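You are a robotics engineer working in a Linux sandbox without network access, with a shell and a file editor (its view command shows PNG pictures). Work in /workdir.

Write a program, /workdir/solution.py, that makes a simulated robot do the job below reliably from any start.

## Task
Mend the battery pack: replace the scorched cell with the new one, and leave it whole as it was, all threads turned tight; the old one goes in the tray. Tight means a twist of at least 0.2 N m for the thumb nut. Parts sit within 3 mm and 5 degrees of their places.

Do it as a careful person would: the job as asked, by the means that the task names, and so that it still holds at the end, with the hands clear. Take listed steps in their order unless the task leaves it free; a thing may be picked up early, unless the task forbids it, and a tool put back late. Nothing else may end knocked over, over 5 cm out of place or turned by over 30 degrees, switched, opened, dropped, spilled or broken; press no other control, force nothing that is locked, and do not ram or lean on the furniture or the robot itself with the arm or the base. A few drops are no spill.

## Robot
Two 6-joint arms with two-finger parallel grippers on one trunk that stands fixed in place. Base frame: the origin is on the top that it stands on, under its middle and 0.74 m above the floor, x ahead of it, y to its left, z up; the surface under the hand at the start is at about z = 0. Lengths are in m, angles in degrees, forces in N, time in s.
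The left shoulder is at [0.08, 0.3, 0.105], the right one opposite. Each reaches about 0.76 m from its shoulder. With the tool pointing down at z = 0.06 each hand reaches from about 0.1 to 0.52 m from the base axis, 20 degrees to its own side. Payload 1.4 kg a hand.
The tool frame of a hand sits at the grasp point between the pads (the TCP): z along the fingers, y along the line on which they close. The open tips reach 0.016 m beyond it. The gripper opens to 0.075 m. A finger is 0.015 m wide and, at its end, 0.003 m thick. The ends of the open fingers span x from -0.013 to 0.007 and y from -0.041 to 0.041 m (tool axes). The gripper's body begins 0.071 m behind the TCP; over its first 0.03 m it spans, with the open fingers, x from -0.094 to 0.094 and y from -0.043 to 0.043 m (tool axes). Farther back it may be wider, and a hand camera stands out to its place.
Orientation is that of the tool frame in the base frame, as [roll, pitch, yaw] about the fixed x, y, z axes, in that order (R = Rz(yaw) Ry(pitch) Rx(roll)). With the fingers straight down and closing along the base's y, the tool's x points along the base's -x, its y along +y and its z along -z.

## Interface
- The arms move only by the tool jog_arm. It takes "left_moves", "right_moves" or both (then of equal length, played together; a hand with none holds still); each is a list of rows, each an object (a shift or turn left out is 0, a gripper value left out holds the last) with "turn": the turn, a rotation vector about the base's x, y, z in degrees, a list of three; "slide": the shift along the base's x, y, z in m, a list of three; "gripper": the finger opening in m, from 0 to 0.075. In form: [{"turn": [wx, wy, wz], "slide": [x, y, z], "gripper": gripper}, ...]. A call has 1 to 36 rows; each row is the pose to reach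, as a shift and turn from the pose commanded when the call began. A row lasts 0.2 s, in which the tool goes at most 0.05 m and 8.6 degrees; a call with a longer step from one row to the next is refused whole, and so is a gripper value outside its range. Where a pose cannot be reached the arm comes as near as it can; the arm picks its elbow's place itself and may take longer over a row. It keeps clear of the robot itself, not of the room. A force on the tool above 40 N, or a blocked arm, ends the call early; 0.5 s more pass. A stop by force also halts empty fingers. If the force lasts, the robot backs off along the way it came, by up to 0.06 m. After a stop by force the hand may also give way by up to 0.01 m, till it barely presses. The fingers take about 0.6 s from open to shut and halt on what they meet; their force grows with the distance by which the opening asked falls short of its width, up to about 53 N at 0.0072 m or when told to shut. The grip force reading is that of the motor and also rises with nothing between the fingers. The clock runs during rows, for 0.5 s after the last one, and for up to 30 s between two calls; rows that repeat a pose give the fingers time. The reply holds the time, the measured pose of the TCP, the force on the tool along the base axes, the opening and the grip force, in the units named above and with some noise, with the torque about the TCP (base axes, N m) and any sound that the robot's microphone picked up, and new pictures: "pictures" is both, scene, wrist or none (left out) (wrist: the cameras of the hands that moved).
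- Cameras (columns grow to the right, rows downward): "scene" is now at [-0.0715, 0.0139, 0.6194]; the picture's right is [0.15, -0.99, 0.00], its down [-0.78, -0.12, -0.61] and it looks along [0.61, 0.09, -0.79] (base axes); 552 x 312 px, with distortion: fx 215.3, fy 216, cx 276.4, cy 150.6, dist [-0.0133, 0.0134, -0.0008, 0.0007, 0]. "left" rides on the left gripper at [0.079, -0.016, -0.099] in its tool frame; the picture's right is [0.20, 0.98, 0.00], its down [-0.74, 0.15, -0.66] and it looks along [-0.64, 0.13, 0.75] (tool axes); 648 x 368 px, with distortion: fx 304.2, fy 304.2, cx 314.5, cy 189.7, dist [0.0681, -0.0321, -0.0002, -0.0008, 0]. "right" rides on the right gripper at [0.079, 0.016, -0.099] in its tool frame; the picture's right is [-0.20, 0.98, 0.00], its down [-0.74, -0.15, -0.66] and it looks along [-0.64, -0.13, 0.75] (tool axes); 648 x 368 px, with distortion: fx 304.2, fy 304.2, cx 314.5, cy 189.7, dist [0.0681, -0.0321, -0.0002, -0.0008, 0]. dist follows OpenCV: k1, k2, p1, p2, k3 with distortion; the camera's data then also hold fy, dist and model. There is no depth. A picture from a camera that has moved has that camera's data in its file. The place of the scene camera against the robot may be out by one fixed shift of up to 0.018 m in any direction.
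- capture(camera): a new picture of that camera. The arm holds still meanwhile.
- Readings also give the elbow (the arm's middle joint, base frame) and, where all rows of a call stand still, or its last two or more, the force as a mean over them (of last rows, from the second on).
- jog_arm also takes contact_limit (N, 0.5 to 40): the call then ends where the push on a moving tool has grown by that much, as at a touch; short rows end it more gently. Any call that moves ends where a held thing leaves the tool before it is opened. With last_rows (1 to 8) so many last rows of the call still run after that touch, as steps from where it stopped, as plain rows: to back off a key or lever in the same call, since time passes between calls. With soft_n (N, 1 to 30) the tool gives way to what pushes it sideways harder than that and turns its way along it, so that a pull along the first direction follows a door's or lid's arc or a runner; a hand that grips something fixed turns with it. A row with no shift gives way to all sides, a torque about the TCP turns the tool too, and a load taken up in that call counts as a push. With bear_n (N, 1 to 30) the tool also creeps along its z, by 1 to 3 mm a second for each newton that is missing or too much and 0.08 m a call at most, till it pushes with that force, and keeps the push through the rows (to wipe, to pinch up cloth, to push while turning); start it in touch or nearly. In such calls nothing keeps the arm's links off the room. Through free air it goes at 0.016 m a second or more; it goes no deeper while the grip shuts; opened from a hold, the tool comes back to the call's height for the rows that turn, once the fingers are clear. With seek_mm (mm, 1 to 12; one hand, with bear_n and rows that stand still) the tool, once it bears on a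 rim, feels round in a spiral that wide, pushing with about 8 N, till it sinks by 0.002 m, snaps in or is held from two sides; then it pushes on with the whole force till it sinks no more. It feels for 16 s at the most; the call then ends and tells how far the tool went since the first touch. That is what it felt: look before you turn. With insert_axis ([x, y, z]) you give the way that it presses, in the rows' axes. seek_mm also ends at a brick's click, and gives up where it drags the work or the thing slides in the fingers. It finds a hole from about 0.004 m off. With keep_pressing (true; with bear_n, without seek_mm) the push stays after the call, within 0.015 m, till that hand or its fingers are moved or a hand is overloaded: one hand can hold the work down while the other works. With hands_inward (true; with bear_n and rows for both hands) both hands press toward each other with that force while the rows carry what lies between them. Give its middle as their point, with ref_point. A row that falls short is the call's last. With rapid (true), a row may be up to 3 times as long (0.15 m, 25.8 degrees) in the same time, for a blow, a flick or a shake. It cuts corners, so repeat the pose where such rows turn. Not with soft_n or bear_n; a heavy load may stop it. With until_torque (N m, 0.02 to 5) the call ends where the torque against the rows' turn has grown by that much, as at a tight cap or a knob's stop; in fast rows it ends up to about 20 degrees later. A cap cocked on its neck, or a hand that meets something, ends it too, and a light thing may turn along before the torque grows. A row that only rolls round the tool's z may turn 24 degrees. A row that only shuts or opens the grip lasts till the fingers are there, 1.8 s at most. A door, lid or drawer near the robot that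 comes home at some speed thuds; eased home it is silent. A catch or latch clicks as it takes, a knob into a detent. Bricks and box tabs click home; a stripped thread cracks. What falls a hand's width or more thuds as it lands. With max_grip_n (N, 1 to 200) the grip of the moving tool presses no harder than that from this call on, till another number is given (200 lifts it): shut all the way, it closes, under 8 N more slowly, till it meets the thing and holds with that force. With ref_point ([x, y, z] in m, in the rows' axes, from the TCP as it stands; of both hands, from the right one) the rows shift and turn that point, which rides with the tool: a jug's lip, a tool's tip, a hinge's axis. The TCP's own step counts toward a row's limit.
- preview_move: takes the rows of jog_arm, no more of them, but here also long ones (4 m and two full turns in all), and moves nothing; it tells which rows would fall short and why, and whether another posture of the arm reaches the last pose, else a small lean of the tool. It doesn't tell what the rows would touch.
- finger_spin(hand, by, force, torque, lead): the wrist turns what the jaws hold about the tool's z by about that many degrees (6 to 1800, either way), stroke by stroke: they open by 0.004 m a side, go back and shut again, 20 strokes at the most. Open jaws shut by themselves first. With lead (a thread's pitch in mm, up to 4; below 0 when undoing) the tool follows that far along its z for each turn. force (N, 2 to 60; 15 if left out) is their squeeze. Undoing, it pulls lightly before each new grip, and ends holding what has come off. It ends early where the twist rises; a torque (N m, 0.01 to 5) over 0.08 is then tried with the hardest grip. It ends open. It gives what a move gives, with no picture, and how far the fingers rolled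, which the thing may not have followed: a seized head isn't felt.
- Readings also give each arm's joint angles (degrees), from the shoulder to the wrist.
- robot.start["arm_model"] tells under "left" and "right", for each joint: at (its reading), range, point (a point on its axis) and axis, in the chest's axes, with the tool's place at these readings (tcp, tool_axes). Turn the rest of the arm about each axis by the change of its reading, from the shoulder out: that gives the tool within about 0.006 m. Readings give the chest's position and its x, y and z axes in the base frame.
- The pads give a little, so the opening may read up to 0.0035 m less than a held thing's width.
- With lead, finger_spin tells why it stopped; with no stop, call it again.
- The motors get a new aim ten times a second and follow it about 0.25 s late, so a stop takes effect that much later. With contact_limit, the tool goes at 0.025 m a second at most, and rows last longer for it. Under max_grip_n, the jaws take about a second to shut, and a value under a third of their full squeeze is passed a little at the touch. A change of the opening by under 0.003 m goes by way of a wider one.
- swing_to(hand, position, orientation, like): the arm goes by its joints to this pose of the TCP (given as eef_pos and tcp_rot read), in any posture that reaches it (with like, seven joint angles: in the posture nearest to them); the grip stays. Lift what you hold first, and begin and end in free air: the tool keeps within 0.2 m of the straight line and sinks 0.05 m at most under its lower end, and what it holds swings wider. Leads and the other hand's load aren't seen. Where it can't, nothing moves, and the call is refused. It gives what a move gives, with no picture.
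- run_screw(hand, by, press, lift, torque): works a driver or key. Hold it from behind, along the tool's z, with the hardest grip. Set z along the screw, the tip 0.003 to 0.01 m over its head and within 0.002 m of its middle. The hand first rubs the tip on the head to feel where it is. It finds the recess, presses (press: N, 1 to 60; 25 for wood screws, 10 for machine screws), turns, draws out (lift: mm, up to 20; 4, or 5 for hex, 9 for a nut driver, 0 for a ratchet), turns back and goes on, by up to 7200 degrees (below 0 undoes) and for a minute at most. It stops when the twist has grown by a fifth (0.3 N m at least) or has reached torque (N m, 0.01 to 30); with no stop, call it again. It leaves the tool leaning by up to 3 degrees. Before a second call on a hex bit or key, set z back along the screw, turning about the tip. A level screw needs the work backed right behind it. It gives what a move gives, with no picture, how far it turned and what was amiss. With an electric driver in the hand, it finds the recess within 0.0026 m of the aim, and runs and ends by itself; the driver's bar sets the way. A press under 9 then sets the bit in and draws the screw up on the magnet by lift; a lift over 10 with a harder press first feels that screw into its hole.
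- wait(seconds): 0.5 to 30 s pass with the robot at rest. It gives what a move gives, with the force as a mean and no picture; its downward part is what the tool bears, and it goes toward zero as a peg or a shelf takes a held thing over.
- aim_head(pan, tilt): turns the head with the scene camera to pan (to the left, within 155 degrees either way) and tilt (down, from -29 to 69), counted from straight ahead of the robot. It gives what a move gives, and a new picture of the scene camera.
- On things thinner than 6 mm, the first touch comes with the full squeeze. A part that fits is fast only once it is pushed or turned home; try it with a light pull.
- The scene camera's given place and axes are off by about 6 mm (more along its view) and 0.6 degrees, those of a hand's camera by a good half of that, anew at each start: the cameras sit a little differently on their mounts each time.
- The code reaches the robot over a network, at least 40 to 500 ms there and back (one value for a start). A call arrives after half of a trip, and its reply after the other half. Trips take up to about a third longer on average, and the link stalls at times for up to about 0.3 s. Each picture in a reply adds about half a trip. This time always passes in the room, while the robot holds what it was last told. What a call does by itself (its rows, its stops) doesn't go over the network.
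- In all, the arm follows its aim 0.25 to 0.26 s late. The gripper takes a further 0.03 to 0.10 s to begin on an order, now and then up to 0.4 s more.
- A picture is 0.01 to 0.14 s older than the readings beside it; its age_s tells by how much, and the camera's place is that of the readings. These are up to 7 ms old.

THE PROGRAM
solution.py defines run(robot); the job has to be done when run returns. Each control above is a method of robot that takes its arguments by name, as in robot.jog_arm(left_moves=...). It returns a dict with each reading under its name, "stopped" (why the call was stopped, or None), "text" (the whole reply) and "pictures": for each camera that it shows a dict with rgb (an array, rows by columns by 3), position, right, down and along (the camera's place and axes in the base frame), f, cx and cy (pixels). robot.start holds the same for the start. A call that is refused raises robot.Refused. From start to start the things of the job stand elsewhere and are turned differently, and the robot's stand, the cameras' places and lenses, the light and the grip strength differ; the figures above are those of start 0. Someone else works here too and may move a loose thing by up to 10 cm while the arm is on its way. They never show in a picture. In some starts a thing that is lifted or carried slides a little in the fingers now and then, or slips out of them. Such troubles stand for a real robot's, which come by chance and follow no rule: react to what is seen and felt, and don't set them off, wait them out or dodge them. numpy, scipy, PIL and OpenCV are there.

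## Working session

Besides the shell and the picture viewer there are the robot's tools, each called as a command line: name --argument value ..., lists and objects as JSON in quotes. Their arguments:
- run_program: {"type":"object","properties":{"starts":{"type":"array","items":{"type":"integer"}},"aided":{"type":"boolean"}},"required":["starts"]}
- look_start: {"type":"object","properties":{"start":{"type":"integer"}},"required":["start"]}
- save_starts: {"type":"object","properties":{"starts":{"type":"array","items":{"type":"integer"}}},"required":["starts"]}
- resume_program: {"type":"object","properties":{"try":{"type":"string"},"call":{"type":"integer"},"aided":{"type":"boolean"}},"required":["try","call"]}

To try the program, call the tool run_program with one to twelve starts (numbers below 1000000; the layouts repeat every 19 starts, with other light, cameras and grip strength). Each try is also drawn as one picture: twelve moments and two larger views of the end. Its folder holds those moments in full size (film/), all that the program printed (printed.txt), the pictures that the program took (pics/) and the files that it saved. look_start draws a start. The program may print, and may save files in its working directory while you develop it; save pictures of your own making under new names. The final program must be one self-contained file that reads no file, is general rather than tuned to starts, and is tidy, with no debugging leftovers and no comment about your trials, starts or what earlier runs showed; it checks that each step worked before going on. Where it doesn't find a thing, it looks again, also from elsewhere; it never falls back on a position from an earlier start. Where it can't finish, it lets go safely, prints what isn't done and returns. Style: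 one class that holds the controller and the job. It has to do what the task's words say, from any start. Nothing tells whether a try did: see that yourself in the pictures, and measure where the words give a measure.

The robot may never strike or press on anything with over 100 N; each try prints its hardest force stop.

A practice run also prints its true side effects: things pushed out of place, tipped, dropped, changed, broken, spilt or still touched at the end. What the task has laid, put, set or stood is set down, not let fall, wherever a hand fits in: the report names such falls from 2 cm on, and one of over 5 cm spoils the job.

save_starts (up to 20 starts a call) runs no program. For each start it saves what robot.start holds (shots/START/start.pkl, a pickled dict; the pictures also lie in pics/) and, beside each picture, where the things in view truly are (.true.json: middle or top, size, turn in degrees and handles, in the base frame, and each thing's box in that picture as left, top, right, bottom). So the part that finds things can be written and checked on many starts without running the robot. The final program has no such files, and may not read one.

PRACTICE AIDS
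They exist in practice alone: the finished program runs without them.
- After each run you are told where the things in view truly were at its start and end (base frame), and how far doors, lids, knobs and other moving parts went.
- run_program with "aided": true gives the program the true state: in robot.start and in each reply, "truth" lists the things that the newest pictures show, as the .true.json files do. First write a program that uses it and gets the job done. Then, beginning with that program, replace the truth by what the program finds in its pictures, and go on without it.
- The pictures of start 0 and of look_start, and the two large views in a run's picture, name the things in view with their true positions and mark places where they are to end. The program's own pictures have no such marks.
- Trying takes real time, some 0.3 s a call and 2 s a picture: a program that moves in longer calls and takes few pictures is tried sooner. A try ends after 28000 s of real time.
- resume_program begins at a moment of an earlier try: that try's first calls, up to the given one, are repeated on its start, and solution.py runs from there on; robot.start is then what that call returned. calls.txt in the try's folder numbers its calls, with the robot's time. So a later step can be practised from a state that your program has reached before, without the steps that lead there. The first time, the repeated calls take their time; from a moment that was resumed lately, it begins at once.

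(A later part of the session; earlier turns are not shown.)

View /workdir/runs/014_start5/film.png

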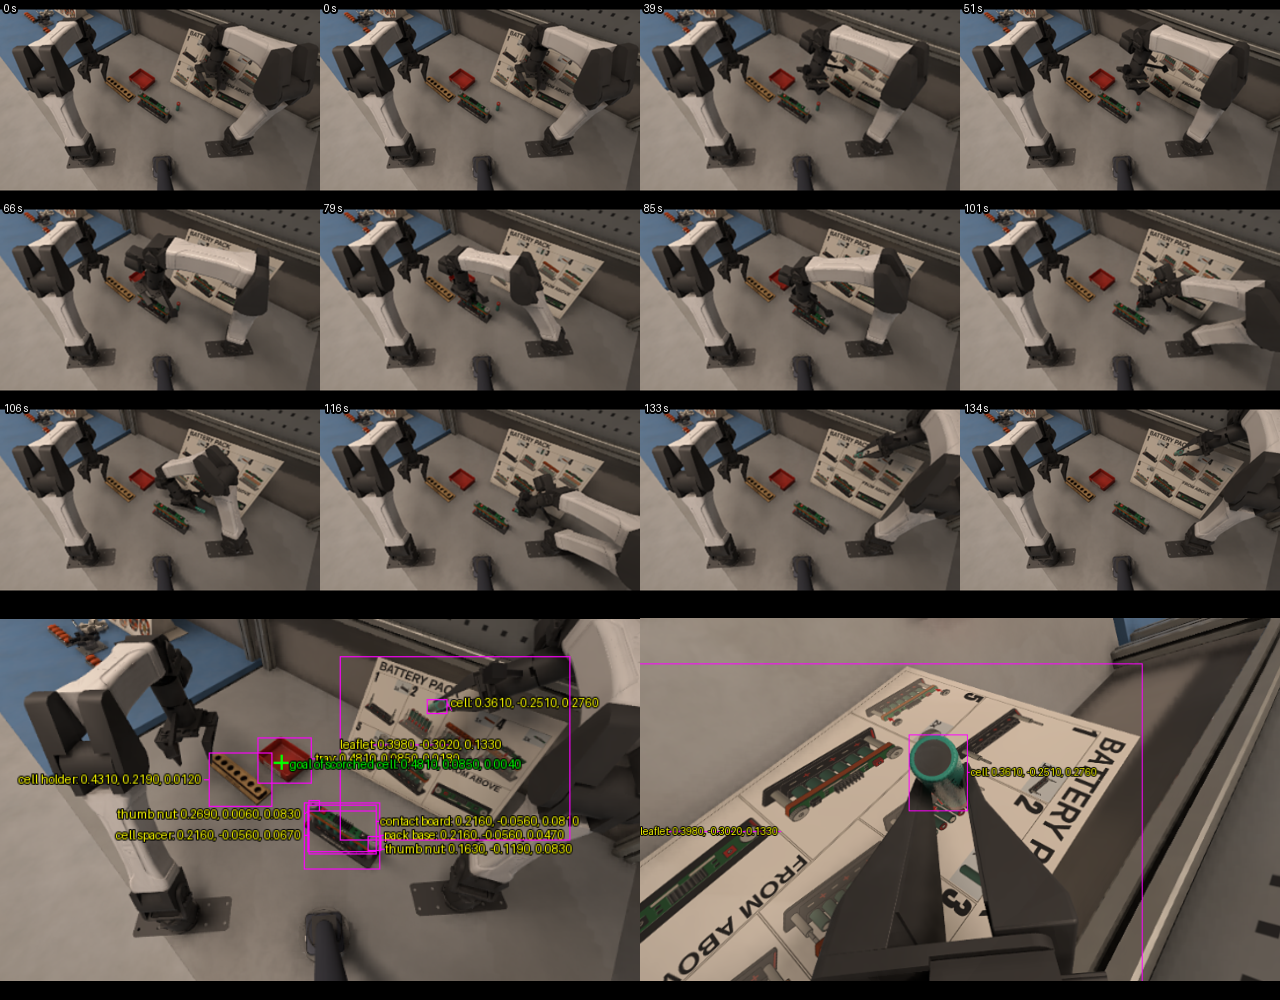

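```bash
cd /workdir; ls; wc -l src/*.py
```

```text
pics
runs
shots
solution.py
src
start0
tmp
  269 src/ctrl.py
   57 src/devbase.py
   77 src/geom.py
  568 src/job.py
   65 src/kin.py
   21 src/model.py
  103 src/shapes.py
  297 src/vision.py
 1457 total
```

```bash
cd /workdir; cat src/job.py | head -520
```

```text
    def fit_pack(self, view, guess, span):
        """The best of several fits of the pack to a picture."""
        shape, best = self.pack_shape(), None
        for start in ((0, 0), None, (8, 0), (-8, 0), (0, 8), (0, -8), (16, 0), (-16, 0)):
            if start is None:
                begin = search(view, shape, guess, span, np.radians([-10, -5, 0, 5, 10]), self.load())[0]
            else:
                begin = guess @ shifted(*np.array(start) * MM)
            found = fit(view, shape, guess, spread(12, 12, 6, 3, 3, 5), self.load(), start=begin)
            best = found if best is None or found.support > best.support else best
            if best.support > 0.74:
                break
        return best

    def watch_pack(self, span=0.015):
        """Takes a picture and learns from it where the pack is; gives the fit, or None if it isn't there."""
        view = self.look()
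        if self.held:
            self.inspect(view)
        found = self.fit_pack(view, self.pack, span)
        if found.support < 0.6 or found.count < 40:
            return None
        self.register(view, found)
        return found

    def inspect(self, view):
        """Measures how the held thing sits in the fingers."""
        tool = self.tool()
        axes = np.kron(np.eye(2), tool[:3, :3])
        doubt = axes @ np.diag(spread(3, 0.4, 2, 0.5, 3, 0.5) ** 2) @ axes.T
        found = fit(view, self.held.shape, tool @ self.held.frame, doubt, [(self.pack_shape(), self.pack)])
        if found.support > 0.6:
            self.held.frame = inverse(tool) @ found.frame
        return found

    # ------------------------------------------------------------ finding things

    def survey(self):
        """Finds the things on the bench with the scene camera, keeping the best sight of each."""
        picture = self.call("capture", camera="scene")["pictures"]["scene"]
        view = develop(picture, camera_frame(picture))
        ball = np.stack(combine(*[[-0.036, 0.036]] * 3), -1)
        for side in ("left", "right"):
            foot = self.foot_of(side)
            frames = links(foot, backward(foot, self.read_tool(side)))
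            chain = [foot * [1, 1, 0], *(frame[:3, 3] for frame in frames[1:5]), apply(frames[6], [-0.044, 0, -0.11])]
            for begin, end in zip(chain, chain[1:]):
                hide(view, np.vstack([begin + ball, end + ball]), grey=True)
            hide(view, apply(frames[6], HULL[(HULL[:, 2] > -0.11) & (HULL[:, 0] < 0.02)]), grey=True)
        for name, shape in (("tray", TRAY), ("pack", self.pack_shape()), ("holder", HOLDER),
                            ("leaflet", LEAFLET), ("new cell", CELL)):
            if name == "leaflet":
                frame, _ = search(view, shape, flat(0.55, 0, -np.pi / 2) @ LEANING, 0.35, np.arange(-80, 81, 8) * DEG)
                frame, score = search(view, shape, frame, 0.025, np.arange(-6, 7, 2) * DEG)
            else:
                paint, rests = KINDS[name.split()[0]]
                frame, score = scan(view, shape, paint, rests[:1])
            if score > (self.surveyed[name].score if name in self.surveyed else 0.3):
                self.surveyed[name] = Record(shape=shape, frame=frame, score=score)
            if name in self.surveyed:
                cover(view, shape, self.surveyed[name].frame)

    def viewpoints(self, place, distance):
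        """Tool frames from which the hand's camera sees a place from three sides."""
        yaw, lean, more = combine(np.arange(0, 360, 15) * DEG, np.arange(0, 41, 10) * DEG, [0, 0.03])
        tools = pose(place) @ downward(yaw, lean) @ shifted(0.02 + more, 0, -distance - more)
        score = self.rate(tools, rise=0) - 0.015 * lean - 0.1 * more
        roll = np.nan_to_num(self.joints_for(tools)[:, 5])
        return [tools[(score - 0.02 * abs(roll - wanted)).argmax()] for wanted in (0, -1.2, 1.2)]

    def seek_pack(self):
        """Finds the pack, and which way round it stands, from above it; gives the picture."""
        for tool in self.viewpoints(self.on_pack(0, 60), 0.09):
            self.travel(tool, **({} if self.held else {"grip": 0.075}))
            view = self.look(calibrate=not self.held)
            for wide in (False, True):
                guess = scan(view, self.pack_shape(), ORANGE if "lid" in self.fitted else TEAL,
                             [UPRIGHT])[0] if wide else self.pack
                found = max((self.fit_pack(view, guess @ turned(Z, turn), 0.05) for turn in (0, np.pi)),
                            key=lambda found: found.support)
                if found.support > 0.66 and found.count > 150:
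                    self.pack = flat(*found.frame[:2, 3], heading(found.frame))
                    self.unsettle(0.03, 10)
                    self.register(view, found)
                    return view
        raise RuntimeError("the pack can't be found")

    def hover(self, goal, **options):
        """Takes the hand to goal(), a frame that depends on where the pack is seen."""
        for _ in range(3):
            aim = goal()
            self.travel(aim, **options)
            self.unsettle(0.001, 0.5)
            if not self.watch_pack():
                self.seek_pack()
            elif np.linalg.norm(goal()[:3, 3] - aim[:3, 3]) < 0.008:
                return
        raise RuntimeError("the pack can't be made out from near by")

    def sight(self, view, name, wide=False):
        """Seeks a loose thing in a picture, near its last place or all over."""
        thing = self.things[name]
        others = [(other.shape, other.frame) for other in self.things.values() if other is not thing]
        others += [(self.pack_shape(), self.pack)] + self.load()
        spins = thing.shape[:, 7].all() and abs(thing.frame[2, 2]) > 0.9
        if wide:
            for body in others:
                cover(view, *body)
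            guess = scan(view, thing.shape, *KINDS[name.split()[0]])[0]
        else:
            turns = [0] if spins else np.radians([-8, -4, 0, 4, 8])
            guess = max((search(view, thing.shape, thing.frame @ end, 0.025, turns, others)
                         for end in (UPRIGHT, FLIP)[:1 + (name == "new cell")]), key=lambda match: match[1])[0]
        found = best_fit(view, thing.shape, guess, spread(8, 8, 1.5, 0.5, 0.5, 0.1 if spins and not wide else 5), others)
        if found.support > 0.66 and found.count > 25:
            thing.frame = found.frame
        return thing.frame is found.frame

    def locate(self, name):
        """Measures where a loose thing is; False if that is not where it was believed to be."""
        before = self.things[name].frame[:3, 3]
        if self.sight(self.look(), name):
            return np.linalg.norm(self.things[name].frame[:3, 3] - before) < 0.008
        for tool in self.viewpoints(before * [1, 1, 0] + 0.03 * Z, 0.12):
            self.travel(tool, **({} if self.held else {"grip": 0.075}))
            if self.sight(self.look(), name, wide=True):
                return False
        raise RuntimeError(f"the {name} can't be found")

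    def scorched_slot(self, view):
        """The one slot whose cell shows no colour of a sound one, if the picture tells."""
        pixels = np.argwhere(view.seen[::2, ::2])[:, ::-1] * 2.0
        depth, paint, _ = cast(view, [(self.pack_shape(), self.pack)], pixels)
        x, _, z = apply(inverse(self.pack), view.frame[:3, 3] + rays(view, pixels) * depth[:, None]).T / MM
        green = -sample(view.tone, pixels)[:, 1]
        sides = [green[(paint == TEAL) & (abs(x - slot) < 8) & (z > 33) & (z < 57)] for slot in SLOTS]
        colours = np.array([np.median(side) if len(side) > 15 else np.inf for side in sides])
        order = np.argsort(colours)
        return order[0] if colours[order[0]] < 0.15 and 0.3 < colours[order[1]] < np.inf else None

    # ------------------------------------------------------------ taking and setting down

    def on_pack(self, x, z):
        return apply(self.pack, np.stack(np.broadcast_arrays(x, 0, z), -1) * MM)

    def berth(self, name):
        """Where a part sits in the pack, as x and z, and how far above that it first catches; in mm."""
        if name.startswith("nut"):
            return POSTS[int(name[-1])], NUT_SEAT + THREAD, STUD_TOP - NUT_SEAT - THREAD
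        return (0, LID_SEAT, STUD_TOP - LID_SEAT) if name == "lid" else (SLOTS[self.slot], CELL_SEAT, SOCKET)

    def seat(self, name):
        return pose(self.on_pack(*self.berth(name)[:2]), self.pack[:3, :3])

    def hold(self, name, shape, frame):
        """Shuts the fingers on a thing that lies between them."""
        gap = self.grip(0, 40)
        if abs(gap + 0.0015 - 2 * bounds(shape)[0, 3]) > 0.004:
            raise RuntimeError(f"the fingers missed the {name}")
        self.things.pop(name, None)
        self.fitted.pop(name, None)
        self.held = Record(name=name, shape=shape, frame=inverse(self.tool()) @ frame, gap=gap)
        self.held.frame[1, 3] = 0

    def note_let_go(self):
        """Notes where the thing that has left the fingers will be: in its seat, or on the bench below."""
        name, shape, frame = self.held.name, self.held.shape, self.tool() @ self.held.frame
        x, z, mouth = self.berth(name)
        off = difference(frame, self.seat(name))[:3] / MM
        if np.hypot(*off[:2]) < 5 and off[2] < mouth - 2:
            self.fitted[name] = lifted(shape, x, z)
        else:
            self.things[name] = Record(shape=shape, frame=flat(*frame[:2, 3], heading(frame)) @ resting(shape, UPRIGHT))
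        self.held = None

    def lose(self):
        name = self.held.name
        self.note_let_go()
        raise RuntimeError(f"the {name} slipped out of the fingers")

    def release(self, wider=0.012):
        if self.held:
            self.note_let_go()
        self.grip(min(0.075, self.reading("finger_gap") + wider))

    def rise(self, height, **options):
        self.move(self.eased(raised(self.tool(), height)), **options)

    def pick(self, name, grasps):
        """Picks a loose thing up by the grasp that has most room; False if none has any."""
        thing = self.things[name]
        spins = ALL_ROUND if thing.shape[:, 7].all() else ALL_ROUND[:1]
        for _ in range(4):
            tools = (thing.frame @ spins[:, None] @ grasps).reshape(-1, 4, 4)
            score = np.where(abs(tools[:, 2, 1]) < 0.1, self.rate(tools, [name], 0.04), -1)
            if score.max() < 0.004:
                return False
            effort = np.abs(np.nan_to_num(self.joints_for(tools)) - self.joints()).max(1)
            spin, number = divmod((score - 0.002 * effort).argmax(), len(grasps))
            thing.frame, chosen = thing.frame @ spins[spin], grasps[number]
            clear = apply(thing.frame, skin(thing.shape))[:, 2].max() - apply(thing.frame @ chosen, HULL)[:, 2].min()
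            self.travel(self.eased(raised(thing.frame @ chosen, clear + 0.022)),
                        grip=2 * bounds(thing.shape)[0, 3] + 0.02)
            if self.locate(name):
                self.move(raised(thing.frame @ chosen, 0.01))
                if self.locate(name):
                    self.move(thing.frame @ chosen, pace=0.005)
                    self.settle(thing.frame @ chosen, MM, 1)
                    self.hold(name, thing.shape, thing.frame)
                    return True
        raise RuntimeError(f"the {name} doesn't stay where it is seen")

    def fetch(self, name, grasps, makeshifts):
        """Picks a thing up by one of the grasps, if need be after moving it by a makeshift one."""
        if not self.pick(name, grasps):
            if self.pick(name, makeshifts):
                self.park()
            if not self.pick(name, grasps):
                raise RuntimeError(f"the hand can't get at the {name}")

    def best_place(self, places, grasps):
        """The place where the held thing, and the hand in each of these grasps, have most room."""
        score = np.full(len(places), np.inf)
        for tool in grasps:
            left = score > 0
            score[left] = np.minimum(score[left], self.rate(places[left] @ tool))
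        fits = score > 0
        apart = self.room(places[fits], skin(self.held.shape))
        way = np.linalg.norm(places[fits, :3, 3] - self.tool()[:3, 3], axis=1)
        score[fits] = np.minimum(score[fits], apart * 0.7) + 0.05 * apart.clip(0, 0.08) - 0.01 * way
        return places[score.argmax()], score.max()

    def bench_place(self, tilt, then=()):
        """A free place of the bench for the held thing, tilted so, that also suits further grasps."""
        x, y, yaw = combine(np.arange(0.1, 0.48, 0.02), np.arange(-0.42, 0.43, 0.02), np.arange(0, 360, 20) * DEG)
        out = np.hypot(x - self.foot[0], y - self.foot[1])
        keep = on_bench(x, y) & (out > 0.2) & (out < 0.39)
        places = flat(x[keep], y[keep], yaw[keep]) @ resting(self.held.shape, tilt)
        place, score = self.best_place(places, [inverse(self.held.frame), *then])
        if score < 0:
            raise RuntimeError(f"there is no room for the {self.held.name}")
        return place

    def set_down(self, place, height=0.02, wider=0.014):
        """Brings the held thing to rest at a place, and opens the fingers."""
        self.travel(raised(place, height) @ inverse(self.held.frame))
        self.inspect(self.look())
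        goal = place @ inverse(self.held.frame)
        self.move(raised(goal, -4 * MM), pace=0.004, touch=True)
        self.move(raised(self.tool(), -0.5 * MM), touch=True)
        name = self.held.name
        self.release(wider)
        self.things[name].frame = place

    def park(self):
        """Sets the held thing down, as it hangs, on a free place of the bench."""
        axis = (self.tool() @ self.held.frame)[2, :3]
        tilt = turned(Y, np.round(np.arctan2(-axis[0], axis[2]) / (np.pi / 2)) * np.pi / 2)
        self.set_down(self.bench_place(tilt))
        self.rise(0.04)

    def take(self, name, shape, grasps):
        """Grips a part that sits in the pack."""
        chosen = grasps[slack(self.joints_for(raised(self.seat(name) @ grasps, 0.035))).argmax()]
        self.hover(lambda: self.eased(raised(self.seat(name) @ chosen, 0.04)), grip=2 * bounds(shape)[0, 3] + 0.014)
        self.move(raised(self.seat(name) @ chosen, 0.004))
        self.watch_pack()
        self.settle(self.seat(name) @ chosen)
        self.hold(name, shape, self.seat(name))

    def insert(self, turn):
        """Feels the held part, turned so, down into its seat, trying the likeliest spots first, and lets it go."""
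        goal = self.seat(self.held.name) @ turn @ inverse(self.held.frame)
        mouth = self.berth(self.held.name)[2] * MM
        spots = np.stack(combine(*[np.arange(-4, 4.1, 0.25) * MM] * 2), -1)
        chance = np.exp(-np.linalg.norm(spots, axis=1) / MM)
        for _ in range(16):
            aim = shifted(*spots[chance.argmax()]) @ goal
            self.move(raised(aim, mouth + 4 * MM), pace=0.008)
            self.settle(raised(aim, mouth + 4 * MM), 0.5 * MM)
            self.move(raised(aim, mouth - 8 * MM), pace=0.003, touch=True)
            reached = difference(self.tool(), goal)[:3]
            if reached[2] < mouth - 4 * MM:
                break
            chance *= 1 - 0.95 * np.exp(-(np.linalg.norm(spots - reached[:2], axis=1) / (1.1 * MM)) ** 4)
        else:
            self.move(raised(aim, mouth + 8 * MM))
            raise RuntimeError(f"the {self.held.name} doesn't go in")
        goal = shifted(*reached[:2]) @ goal
        for sway in (0, 2, 4):
            self.move(raised(goal, -5 * MM), pace=0.004, touch=True)
            if difference(self.tool(), goal)[2] < 3 * MM:
                self.move(raised(self.tool(), -MM), touch=True)
                return self.release()
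            angle = np.arange(1, 17) * np.pi / 4
            ring = shifted(np.cos(angle) * (sway + 2) * MM, np.sin(angle) * (sway + 2) * MM) @ raised(self.tool(), -4 * MM)
            self.follow(self.joints_for(ring), touch=True)
        self.move(raised(goal, mouth + 8 * MM), pace=0.005)
        raise RuntimeError(f"the {self.held.name} doesn't go home")

    # ------------------------------------------------------------ the whole pack

    def carry_plan(self, place):
        """The pack's way to a place, the best grasp for it, and the least room along it."""
        step = difference(place, self.pack)
        way = np.array([nudged(self.pack, step * share) for share in np.linspace(0, 1, 9)])
        apart = self.room(way, skin(BASE), ["pack"])
        lean, yaw, along = combine(np.arange(-20, 31, 10), [0, 180], np.arange(-30, 31, 10))
        grasps = grasp(LID_SEAT + 5, lean, yaw, along)
        tools = way[::2, None] @ grasps
        score = self.rate(tools.reshape(-1, 4, 4), ["pack"], 0.035).reshape(5, -1).min(0)
        roll = np.nan_to_num(self.joints_for(tools)[..., 5])
        score[np.ptp(roll, axis=0) > np.pi] = -1
        best = (score.clip(None, 0.02) - 1e-4 * abs(lean) - 1.5e-4 * abs(along)).argmax()
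        return grasps[best], min(score[best], apart.min() - min(apart[0], apart[-1], 0.02) + 0.012)

    def carry_pack(self, place):
        """Carries the closed pack, just clear of the bench, to a place."""
        chosen, room = self.carry_plan(place)
        if room < 0.003:
            raise RuntimeError("there is no way to carry the pack")
        self.hover(lambda: self.eased(raised(self.pack @ chosen, 0.04)), grip=0.042)
        self.move(self.pack @ chosen, pace=0.008)
        self.settle(self.pack @ chosen, MM, 1)
        if abs(self.grip(0) - 0.026) > 0.004:
            raise RuntimeError("the fingers missed the pack")
        chosen = inverse(self.pack) @ self.tool()
        try:
            self.rise(0.014, pace=0.004)
            self.settle(raised(self.pack @ chosen, 0.009), 2 * MM, 1)
            self.move(raised(place @ chosen, 0.009), pace=0.01)
            self.move(raised(place @ chosen, -0.007), pace=0.003, touch=True)
        finally:
            frame = self.tool() @ inverse(chosen)
            self.pack = flat(*frame[:2, 3], heading(frame))
            self.unsettle(0.005, 3)
        self.release()
        self.rise(0.035)
        if not self.watch_pack():
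            self.seek_pack()

    def work_room(self, places):
        """For each place of the pack, the hand's room while it turns the nuts."""
        score = np.full(len(places), np.inf)
        for x, roll in zip(*combine(POSTS, [0, -110, 110, -55, 55])):
            left = score > 0
            nuts = (places[left] @ shifted(x * MM, 0, (NUT_SEAT + 24) * MM))[:, :3, 3]
            score[left] = np.minimum(score[left], self.rate(self.over(nuts, roll * DEG), ["pack", "new cell"], 0.028))
        return score

    def bring_pack_near(self):
        """Draws the pack to where the wrist can turn both nuts, unless it stands there."""
        if self.work_room(self.pack[None])[0] > 0.017:
            return
        x, y, turn = combine(*[np.arange(-0.2, 0.21, 0.02)] * 2, np.arange(-60, 61, 15) * DEG)
        places = flat(x + self.pack[0, 3], y + self.pack[1, 3], turn + heading(self.pack))
        ends = scatter(places, np.array([[-0.1, 0, 0], [0.1, 0, 0]]))
        score = np.minimum(self.work_room(places), self.room(places, skin(BASE), ["pack"])).clip(None, 0.03)
        score[~on_bench(ends[..., 0], ends[..., 1]).all(1)] = -1
        order = np.argsort(0.1 * np.hypot(x, y) + 0.008 * abs(turn) - score)
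        for place in places[order[score[order] > 0.012]][:150]:
            if self.carry_plan(place)[1] > 0.008:
                return self.carry_pack(place)
        raise RuntimeError("there is no place where the hand could turn the nuts")

    def put_pack_back(self):
        if np.linalg.norm(difference(self.home, self.pack) * [1, 1, 0, 0, 0, 0.1]) > 0.012:
            self.carry_pack(self.home)

    # ------------------------------------------------------------ the cells

    def stand_up(self, name):
        """Gets a cell to stand on the bench with its frame upright; an inverted one is laid down on the way."""
        for _ in range(4):
            up = self.things[name].frame[2, 2]
            if up > 0.7:
                return
            if up > -0.7:
                self.fetch(name, grasp(8, [-52, 52]), grasp(0, np.arange(52, 129, 19)))
            else:
                self.fetch(name, grasp(-8, [-128, 128]), grasp(-18, np.arange(130, 241, 10)))
                self.change_ends(name)
            self.set_down(self.bench_place(UPRIGHT))
            self.rise(0.04)
            self.locate(name)
        raise RuntimeError(f"the {name} doesn't stay standing")

    def change_ends(self, name):
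        """Lays the held cell down and, with the fingers close about it, swings over to its other end."""
        side = np.sign(self.tool()[2, 0])
        grasps = grasp(np.linspace(-8, 8, 13), side * np.linspace(128, 52, 13))
        self.set_down(self.bench_place(turned(Y, side * np.pi / 2), grasps[[6, 12]]), wider=0.01)
        cell = self.things[name]
        self.follow(self.joints_for(raised(cell.frame, MM) @ grasps))
        self.sight(self.look(), name)
        self.settle(cell.frame @ grasps[-1], MM)
        self.hold(name, cell.shape, cell.frame)

    def beside_pack(self, tool):
        """The tool shifted out of the row, to the side where it has more room."""
        tools = pose(np.outer([-0.045, 0.045], self.pack[:3, 1])) @ tool
        return tools[self.rate(tools, ["pack"], 0).argmax()]

    def tray_place(self, tool):
        """The best place for a cell in the tray, if the hand gets there in this grasp."""
        x, y, yaw = combine(np.linspace(-0.04, 0.04, 5), np.linspace(-0.026, 0.026, 5), np.arange(0, 360, 15) * DEG)
        places = self.things["tray"].frame @ flat(x, y, yaw, 36.5 * MM)
        score = self.rate(places @ tool, rise=0.045).clip(None, 0.015) - 0.05 * np.hypot(x, y)
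        return places[score.argmax()] if score.max() > 0.003 else None

    def discard_old_cell(self):
        name = "old cell"
        if name in self.fitted:
            self.take(name, SCORCHED, TOP_GRASPS)
            self.rise(0.032, pace=0.005)
            self.move(self.beside_pack(self.tool()), pace=0.008)
        else:
            self.locate(name)
            self.stand_up(name)
            self.fetch(name, TOP_GRASPS[:1], grasp(18, np.arange(-50, 61, 10)))
        for _ in range(5):
            place = self.tray_place(inverse(self.held.frame))
            if place is None:
                fitting = [tool for tool in grasp(18, np.arange(20, 61, 10)) if self.tray_place(tool) is not None]
                if not fitting:
                    raise RuntimeError("the tray is out of reach")
                self.park()
                self.fetch(name, np.array(fitting[1:2] or fitting), TOP_GRASPS[:1])
                continue
            self.travel(raised(place, 0.045) @ inverse(self.held.frame))
            if self.locate("tray"):
                self.set_down(place, 0.045)
                return self.rise(0.04)
        raise RuntimeError("the tray doesn't stay where it is seen")

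    def fit_new_cell(self):
        name = "new cell"
        if name in self.fitted:
            return
        self.stand_up(name)
        self.fetch(name, TOP_GRASPS[:1], grasp(18, np.arange(-50, 61, 10)))
        turns = turned(Z, np.array([0, np.pi]))
        turn = turns[slack(self.joints_for(raised(self.seat(name) @ turns, 0.03) @ TOP_GRASPS[0])).argmax()]
        self.hover(lambda: self.beside_pack(raised(self.seat(name) @ turn, 0.032) @ inverse(self.held.frame)))
        self.move(raised(self.seat(name) @ turn, 0.032) @ inverse(self.held.frame), pace=0.008)
        self.watch_pack()
        self.insert(turn)
        self.rise(0.035)

    # ------------------------------------------------------------ the lid: contact board and spacer together

    def take_lid_off(self):
        if "lid" in self.fitted:
            self.take("lid", LID, LID_GRASPS)
            self.rise(0.04, pace=0.004)
            self.park()

    def fit_lid(self):
        if "lid" in self.fitted:
            return
        fitting = slack(self.joints_for(raised(self.seat("lid") @ LID_GRASPS, 0.04))) > 2
        self.fetch("lid", LID_GRASPS[fitting], grasp(5, *combine(np.arange(-20, 41, 10), [0, 180])))
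        self.hover(lambda: self.beside_pack(raised(self.seat("lid"), 0.042) @ inverse(self.held.frame)))
        self.move(raised(self.seat("lid"), 0.04) @ inverse(self.held.frame), pace=0.008)
        self.watch_pack()
        self.insert(UPRIGHT)
        self.rise(0.035)

    # ------------------------------------------------------------ the nuts

    def at_nut(self, post, height, roll):
        """The tool round a nut that stands so many mm above its seat, with the last joint at roll degrees."""
        return self.over(self.on_pack(POSTS[post], NUT_SEAT + 23.5 + height), roll * DEG)

    def reach_nut(self, post, height, roll):
        self.hover(lambda: self.at_nut(post, 20, roll), grip=0.034)
        self.move(self.at_nut(post, height, roll))
        self.settle(self.at_nut(post, height, roll), tries=1)

    def twirl(self, post, height, sense, push=0):
        """One stroke with the nut and back without it; sense 1 turns left, as in undoing."""
        share = np.cumsum([1, 2] + [3] * 7 + [2, 1]) / 27
        roll = sense * (110 - 220 * share)
        hump = max(0, 6 - height) * np.minimum(1, np.minimum(4 * share, 6 * (1 - share)))
        if not self.follow(0.022, self.joints_for(self.at_nut(post, height - push, roll)), 0.036,
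                           self.joints_for(self.at_nut(post, height + hump, -roll)), rapid=True):
            raise RuntimeError(f"the hand was stopped at a nut ({self.reply['stopped']})")
        self.fitted[f"nut {post}"] = lifted(NUT, POSTS[post], NUT_SEAT + height)
        self.unsettle(0.001, 0.7)
        if not (self.watch_pack() or self.watch_pack(0.04)):
            raise RuntimeError("the pack has shifted under the hand")

    def take_nut_off(self, post):
        name = f"nut {post}"
        if name not in self.fitted:
            return
        height = self.fitted[name][:, 4].min() / MM - NUT_SEAT
        self.reach_nut(post, height, 110)
        for _ in range(int(np.ceil((THREAD - height) / STROKE_RISE)) or 3):
            height = min(THREAD, height + STROKE_RISE)
            self.twirl(post, height, 1)
        self.hold(name, NUT, self.seat(name))
        self.rise(0.02, pace=0.005)
        self.watch_pack()
        self.park()

    def fit_nut(self, post):
        name = f"nut {post}"
        if name in self.fitted:
            return
        self.fetch(name, grasp(10.5)[None], grasp(10.5, np.arange(-30, 41, 10)))
        turns = turned(Z, np.pi * (1 - post) + np.radians([-40, 40, -90, 90, 180]))
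        fitting = self.rate(raised(self.seat(name) @ turns, 0.02) @ grasp(10.5), ["pack"], 0.003) > 0.008
        turn = turns[fitting.argmax()]
        self.hover(lambda: raised(self.seat(name) @ turn, 0.02) @ inverse(self.held.frame))
        self.insert(turn)
        self.rise(0.015)

    # ------------------------------------------------------------ the job
```

```bash
cd /workdir; sed -n 520,570p src/job.py; cat src/ctrl.py
```

```text
    def get_bearings(self):
        """Finds everything, chooses the arm, learns its errors and sees which cell is scorched."""
        self.survey()
        self.pack = self.surveyed["pack"].frame
        middle = sum(self.surveyed[name].frame[1, 3] for name in ("pack", "pack", "tray", "new cell"))
        self.use("left" if middle > 0 else "right")
        self.things = {name: Record(**vars(thing)) for name, thing in self.surveyed.items() if name != "pack"}
        self.look(calibrate=True)
        self.slot = self.scorched_slot(self.seek_pack())
        self.survey()
        error = (self.pack - self.surveyed["pack"].frame)[:3, 3]
        error *= np.linalg.norm(error) < 0.04
        self.things = {name: Record(shape=thing.shape, frame=pose(error) @ thing.frame)
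                       for name, thing in self.surveyed.items() if name != "pack"}
        for tool in self.viewpoints(self.on_pack(0, 60), 0.08)[1:]:
            self.travel(tool)
            view = self.look(calibrate=True)
            found = self.fit_pack(view, self.pack, 0.025)
            if found.support > 0.6:
                self.register(view, found)
                self.slot = self.scorched_slot(view) if self.slot is None else self.slot
        if self.slot is None:
            raise RuntimeError("no cell can be told as the scorched one")
        self.home = self.pack
        del self.fitted[f"cell {self.slot}"]
        self.fitted["old cell"] = lifted(SCORCHED, SLOTS[self.slot], CELL_SEAT)
        cell = self.things["new cell"]
        cell.shape, cell.frame = for_slot(CELL, self.slot), cell.frame @ turned(Y, np.pi * self.slot)

    def recover(self):
        """Gets the hand free and empty after a step has failed."""
        if self.held:
            self.rise(0.015)
            self.park()
        else:
            self.release(0.01)
            self.rise(0.04)

    def attempt(self, step, *arguments):
        for tries_left in (3, 2, 1, 0):
            try:
                if tries_left < 3:
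                    self.recover()
                return step(*arguments)
            except RuntimeError as trouble:
                if not tries_left:
                    raise
                print(f"Trying again: {trouble}")


def finger_edges(gap):
    """The outline of both fingers' ends as the hand's camera sees it, in the tool's frame."""
    points, ways = [], []
    for side in (-1, 1):
        corners = (FINGER + [0, gap / 2, 0]) * [1, side, 1]
        for first, count in ((0, 30), (1, 5), (3, 16), (4, 24)):
            span = corners[first + 1] - corners[first]
            points.append(corners[first] + np.linspace(0.12, 0.88, count)[:, None] * span)
            ways.append(np.tile(-side * span / np.linalg.norm(span), (count, 1)))
    points = np.vstack(points)
    return Record(points=points, ways=np.vstack(ways),
                  paints=np.repeat([[TABLE], [BLACK]], len(points), 1))


class PackMender:
    """Drives one arm, by sight of its hand camera, through the exchange of the cell."""

    def __init__(self, robot):
        self.robot, self.reply = robot, robot.start
        self.side = self.pack = self.home = self.slot = self.held = self.aim = None
        self.fitted = {"base": BASE, "lid": lifted(LID, 0, LID_SEAT)}
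        self.fitted.update({f"nut {k}": lifted(NUT, x, NUT_SEAT) for k, x in enumerate(POSTS)})
        self.fitted.update({f"cell {k}": lifted(for_slot(CELL, k), x, CELL_SEAT) for k, x in enumerate(SLOTS)})
        self.things, self.surveyed = {}, {}

    # ------------------------------------------------------------ the arm

    def use(self, side):
        """Takes this arm as the working one, knowing nothing yet of its errors."""
        self.side, self.foot = side, self.foot_of(side)
        self.offsets, self.play, self.shift = np.zeros(6), np.zeros(6), np.zeros(3)
        ties = np.eye(12)
        ties[6:9, :6] = -levers(self.foot, self.joints(), self.reading("eef_pos"))[:3]
        sizes = np.r_[np.radians([0.01, 0.8, 0.8, 3, 2, 3]), 0.002, 0.002, 0.002, 0.05, 0.05, 0.5]
        self.doubt = ties @ np.diag(sizes ** 2) @ ties.T
        self.mount = inverse(self.read_tool(side)) @ camera_frame(self.robot.start["pictures"][side])
        self.mount_doubt = np.diag(spread(4, 4, 4, 0.4, 0.4, 0.4) ** 2)

    def foot_of(self, side):
        return np.array(self.reply["chest position"]) + [0.06, 0.3 if side == "left" else -0.3, 0]

    def call(self, control, **arguments):
        self.reply = {**self.reply, **getattr(self.robot, control)(**arguments)}
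        return self.reply

    def reading(self, name):
        return self.reply[f"{self.side}_{name}"]

    def read_tool(self, side):
        turn = Rotation.from_euler("xyz", self.reply[f"{side}_tcp_rot"], degrees=True)
        return pose(self.reply[f"{side}_eef_pos"], turn.as_matrix())

    def joints(self):
        return backward(self.foot, self.read_tool(self.side))

    def tool_at(self, joints):
        return forward(self.foot + self.shift, joints + self.offsets + self.play)

    def tool(self):
        """Where the tool truly is, as far as the pictures have told."""
        return self.tool_at(self.joints())

    def joints_for(self, tool):
        return backward(self.foot + self.shift, tool) - self.offsets - self.play

    def over(self, place, roll):
        """The tool pointing down at places, with the arm's last joint at these angles."""
        yaw = np.arctan2(place[..., 1] - self.foot[1], place[..., 0] - self.foot[0]) - roll
        for _ in range(4):
            yaw = yaw + np.nan_to_num(self.joints_for(pose(place) @ downward(yaw))[..., 5] - roll)
        return pose(place) @ downward(yaw)

    def eased(self, tool):
        """The tool leaned outward about its tip as far as the wrist needs."""
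        out = tool[:3, 3] - self.foot
        tools = turned(np.cross(out, Z) / np.hypot(*out[:2]), np.arange(0, 60, 2) * DEG) @ pose(turn=tool[:3, :3])
        tools[:, :3, 3] = tool[:3, 3]
        return tools[np.argmax(slack(self.joints_for(tools)) > 0)]

    def follow(self, *parts, grip=None, touch=False, **options):
        """Plays paths of joint angles, each led by the joints' friction, and openings between them.

        After a path that ends in touch, the next one starts from its aim, not from where the tool is.
        """
        last = aim = self.joints() if self.aim is None else self.aim
        start, rows = forward(self.foot, last), []
        longest = np.array([0.048, 0.147]) * (3 if options.get("rapid") else 1)
        for part in parts:
            if np.isscalar(part):
                rows.append((rows[-1][0] if rows else np.zeros(6), part))
                continue
            steps = np.diff(part, axis=0, prepend=[last])
            lead = FRICTION * np.tanh(steps * len(part) ** 0.5 / (0.12 * DEG))
            for goal in list(part + lead) + [part[-1] + lead[-1], part[-1]]:
                step = difference(forward(self.foot, goal), forward(self.foot, aim))
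                count = int((np.linalg.norm(step.reshape(2, 3), axis=1) / longest).max()) + 1
                rows += [(difference(tool, start), grip)
                         for tool in forward(self.foot, np.linspace(aim, goal, count + 1)[1:])]
                aim, grip = goal, None
            last = part[-1]
        done, self.aim = np.zeros(6), None
        for first in range(0, len(rows), 36):
            moves = []
            for shift, opening in rows[first:first + 36]:
                turn = rotvec(rotation(shift[3:]) @ rotation(done[3:]).T)
                moves.append({"slide": (shift[:3] - done[:3]).tolist(), "turn": (turn / DEG).tolist()})
                if opening is not None:
                    moves[-1]["gripper"] = opening
            done = shift
            stopped = self.call("jog_arm", **{f"{self.side}_moves": moves}, **options)["stopped"]
            if self.held and self.reading("finger_gap") < self.held.gap - 0.006:
                self.lose()
            if stopped:
                return False
        self.aim = last if touch else None
        return True

    def line(self, begin, end, pace=0.015):
        """Joint angles that take the tool straight from one frame to another."""
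        step = difference(end, begin)
        count = int(max(np.linalg.norm(step[:3]) / pace, np.linalg.norm(step[3:]) / (6 * DEG))) + 1
        return self.joints_for(np.array([nudged(begin, step * (k + 1) / count) for k in range(count)]))

    def arc(self, begin, end):
        """Joint angles that lead evenly from one posture to another."""
        tools = forward(self.foot, np.linspace(begin, end, 9))
        steps = np.array([difference(b, a) for a, b in zip(tools, tools[1:])]).reshape(-1, 2, 3)
        count = int(8 * (np.linalg.norm(steps, axis=2) / [0.03, 7 * DEG]).max()) + 1
        return np.linspace(begin, end, count + 1)[1:]

    def move(self, goal, pace=0.015, **options):
        path = self.line(self.tool(), goal, pace)
        if slack(path).min() < -2:
            raise RuntimeError("a place is out of the arm's reach")
        if not self.follow(path, **options):
            raise RuntimeError(f"the hand was stopped ({self.reply['stopped']})")

    def settle(self, goal, within=0.7 * MM, tries=2):
        """Works off what friction has left between the tool and its goal."""
        for _ in range(tries):
            miss = difference(goal, self.tool())
            if np.linalg.norm(miss[:3]) < within and np.linalg.norm(miss[3:]) < within / 0.08:
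                break
            self.move(goal)

    def grip(self, width, force=200):
        self.follow(width, width, max_grip_n=force, touch=self.aim is not None)
        return self.reading("finger_gap")

    # ------------------------------------------------------------ keeping clear

    def obstacles(self, ignore=()):
        """The (shape, frame) bodies that stand on the bench, the robot's own included."""
        bodies = [(thing.shape if name == "tray" else bounds(thing.shape), thing.frame)
                  for name, thing in self.things.items() if name not in ignore]
        if "pack" not in ignore:
            bodies.append((bounds(BASE), self.pack))
        stand = [rod(0, 0, 60, 0, 620, BLACK), block(0, 0, 100, 100, 0, 10, BLACK)]
        for y in (-300, 300):
            stand += [rod(60, y, 100, 0, 300, BLACK), block(60, y, 70, 200, 0, 8, BLACK)]
        idle = np.array([block(-43, 0, 104, 130, -230, 16, BLACK), block(60, 0, 104, 80, -140, -85, BLACK)])
        return bodies + [(np.array(stand), np.eye(4)),
                         (idle, self.read_tool("left" if self.side == "right" else "right"))]

    def room(self, frames, points, ignore=()):
        """For each frame, how near the points that it carries come to anything."""
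        cloud = scatter(frames, points)
        return np.min([distance(shape, apply(inverse(frame), cloud)).min(-1)
                       for shape, frame in self.obstacles(ignore)], axis=0)

    def rate(self, tools, ignore=(), rise=0.025):
        """How well the hand fits in at each of these frames: its room in m, negative if it doesn't."""
        margin = np.minimum(slack(self.joints_for(tools)), slack(self.joints_for(raised(tools, rise))))
        score = np.full(len(tools), -1.0)
        fits = margin > 1
        fits[fits] = scatter(tools[fits], HULL[HULL[:, 2] < -0.03])[..., 2].min(-1) > 0.008
        score[fits] = self.room(tools[fits], HULL, ignore).clip(None, 0.04) * (margin[fits] / 8).clip(0.5, 1)
        return score

    def travel(self, goal, **options):
        """Takes the hand, and what it holds, to a goal on the way that keeps best clear."""
        self.play = np.zeros(6)
        start, end = self.tool(), self.joints_for(goal)
        if slack(end) < -1:
            raise RuntimeError("a place is out of the arm's reach")
        points = HULL if self.held is None else np.vstack([HULL, apply(self.held.frame, skin(self.held.shape))])
        ways = []
        for height in (0, 0.05, 0.08, 0.11, 0.14, 0.17, 0.2):
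            tops = [self.eased(raised(tool, max(0, height - tool[2, 3]))) for tool in (start, goal)]
            high = self.joints_for(np.array(tops))
            middle = self.tool_at(high.mean(0))
            inward = (self.foot - middle[:3, 3]) * [1, 1, 0]
            for tuck in (0, 0.2, 0.4, -0.25, -0.5):
                via = [self.joints_for(self.eased(pose(inward * tuck) @ middle))] if tuck else []
                stops = [high[0], *via, high[1]]
                if not np.isfinite(stops).all():
                    continue
                parts = [self.line(start, tops[0], 0.025)] if height > start[2, 3] else []
                parts += [np.vstack([self.arc(a, b) for a, b in zip(stops, stops[1:])])]
                parts += [self.line(tops[1], goal, 0.025)] if height > goal[2, 3] else []
                path = np.vstack(parts)
                if slack(path).min() < -2:
                    continue
                tools = self.tool_at(np.linspace(np.vstack([self.joints(), path[:-1]]), path, 3)[1:])
                room = np.minimum(self.room(tools, points), scatter(tools, points)[..., 2].min(-1) + 0.01)
                ways.append((40 * np.exp(-room / 0.005).sum() + len(path) + 2 * len(parts), room.min(), parts))
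        if not ways:
            raise RuntimeError("the arm finds no way to a place")
        if not self.follow(*min(ways, key=lambda way: way[0])[2], **options):
            raise RuntimeError(f"the hand was stopped on its way ({self.reply['stopped']})")

    # ------------------------------------------------------------ the hand's camera

    def look(self, calibrate=False):
        """A picture of the hand's camera, with the fingers masked out."""
        view = develop(self.call("capture", camera=self.side)["pictures"][self.side], self.mount)
        gap = self.reading("finger_gap")
        if calibrate:
            self.calibrate(view, gap)
        for hull in (FINGER[:5], np.vstack([FINGER[[0, 4, 5]], FINGER_ROOT])):
            for side in (-1, 1):
                hide(view, (hull + [0, gap / 2, 0]) * [1, side, 1])
        hide(view, (CARRIAGE - [0, gap / 2, 0]) * [1, -1 if self.side == "left" else 1, 1])
        view.frame = self.tool() @ self.mount
        return view

    def calibrate(self, view, gap):
        """Learns from the fingers' outline how the camera sits on the hand."""
        found = fit(view, None, np.eye(4), self.mount_doubt, edges=finger_edges(gap),
                    reaches=(26, 18, 12, 8, 5, 3, 2, 2))
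        if found.support > 0.6:
            self.mount = view.frame = inverse(found.frame) @ self.mount
            self.mount_doubt = np.linalg.inv(np.linalg.inv(self.mount_doubt) + found.certainty)

    def register(self, view, found):
        """Kalman step: a fit of the pack corrects the arm's errors and the pack's place."""
        joints = self.joints() + self.offsets
        seen = inverse(view.frame) @ found.frame
        level = np.eye(6)[:, [0, 1, 5]]
        state = np.zeros(18)
        prior = np.zeros((18, 18))
        prior[:12, :12], prior[12:, 12:] = self.doubt, np.diag(PLAY ** 2)
        noise = np.linalg.inv(found.certainty + np.diag(spread(20, 20, 20, 9, 9, 9) ** -2))
        for _ in range(3):
            posture = self.foot + self.shift + state[6:9], joints + state[:6] + state[12:]
            pack = nudged(self.pack, level @ state[9:12])
            turns = -levers(*posture, pack[:3, 3])
            slopes = np.hstack([turns, -np.eye(6, 3), level, turns])
            miss = difference(forward(*posture) @ self.mount @ seen, pack) + slopes @ state
            gain = prior @ slopes.T @ np.linalg.inv(slopes @ prior @ slopes.T + noise)
            state = gain @ miss
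        self.doubt = (prior - gain @ slopes @ prior)[:12, :12]
        self.offsets, self.shift, self.play = self.offsets + state[:6], self.shift + state[6:9], state[12:]
        self.pack = nudged(self.pack, level @ state[9:12])
        view.frame = self.tool() @ self.mount

    def unsettle(self, shift, turn):
        """The pack may have moved by about so much."""
        self.doubt[9:, 9:] += np.diag([shift, shift, turn * DEG]) ** 2

    def pack_shape(self):
        return np.vstack(list(self.fitted.values()))

    def load(self):
        """What the hand holds, as a list of (shape, frame) bodies."""
        return [(self.held.shape, self.tool() @ self.held.frame)] if self.held else []
```

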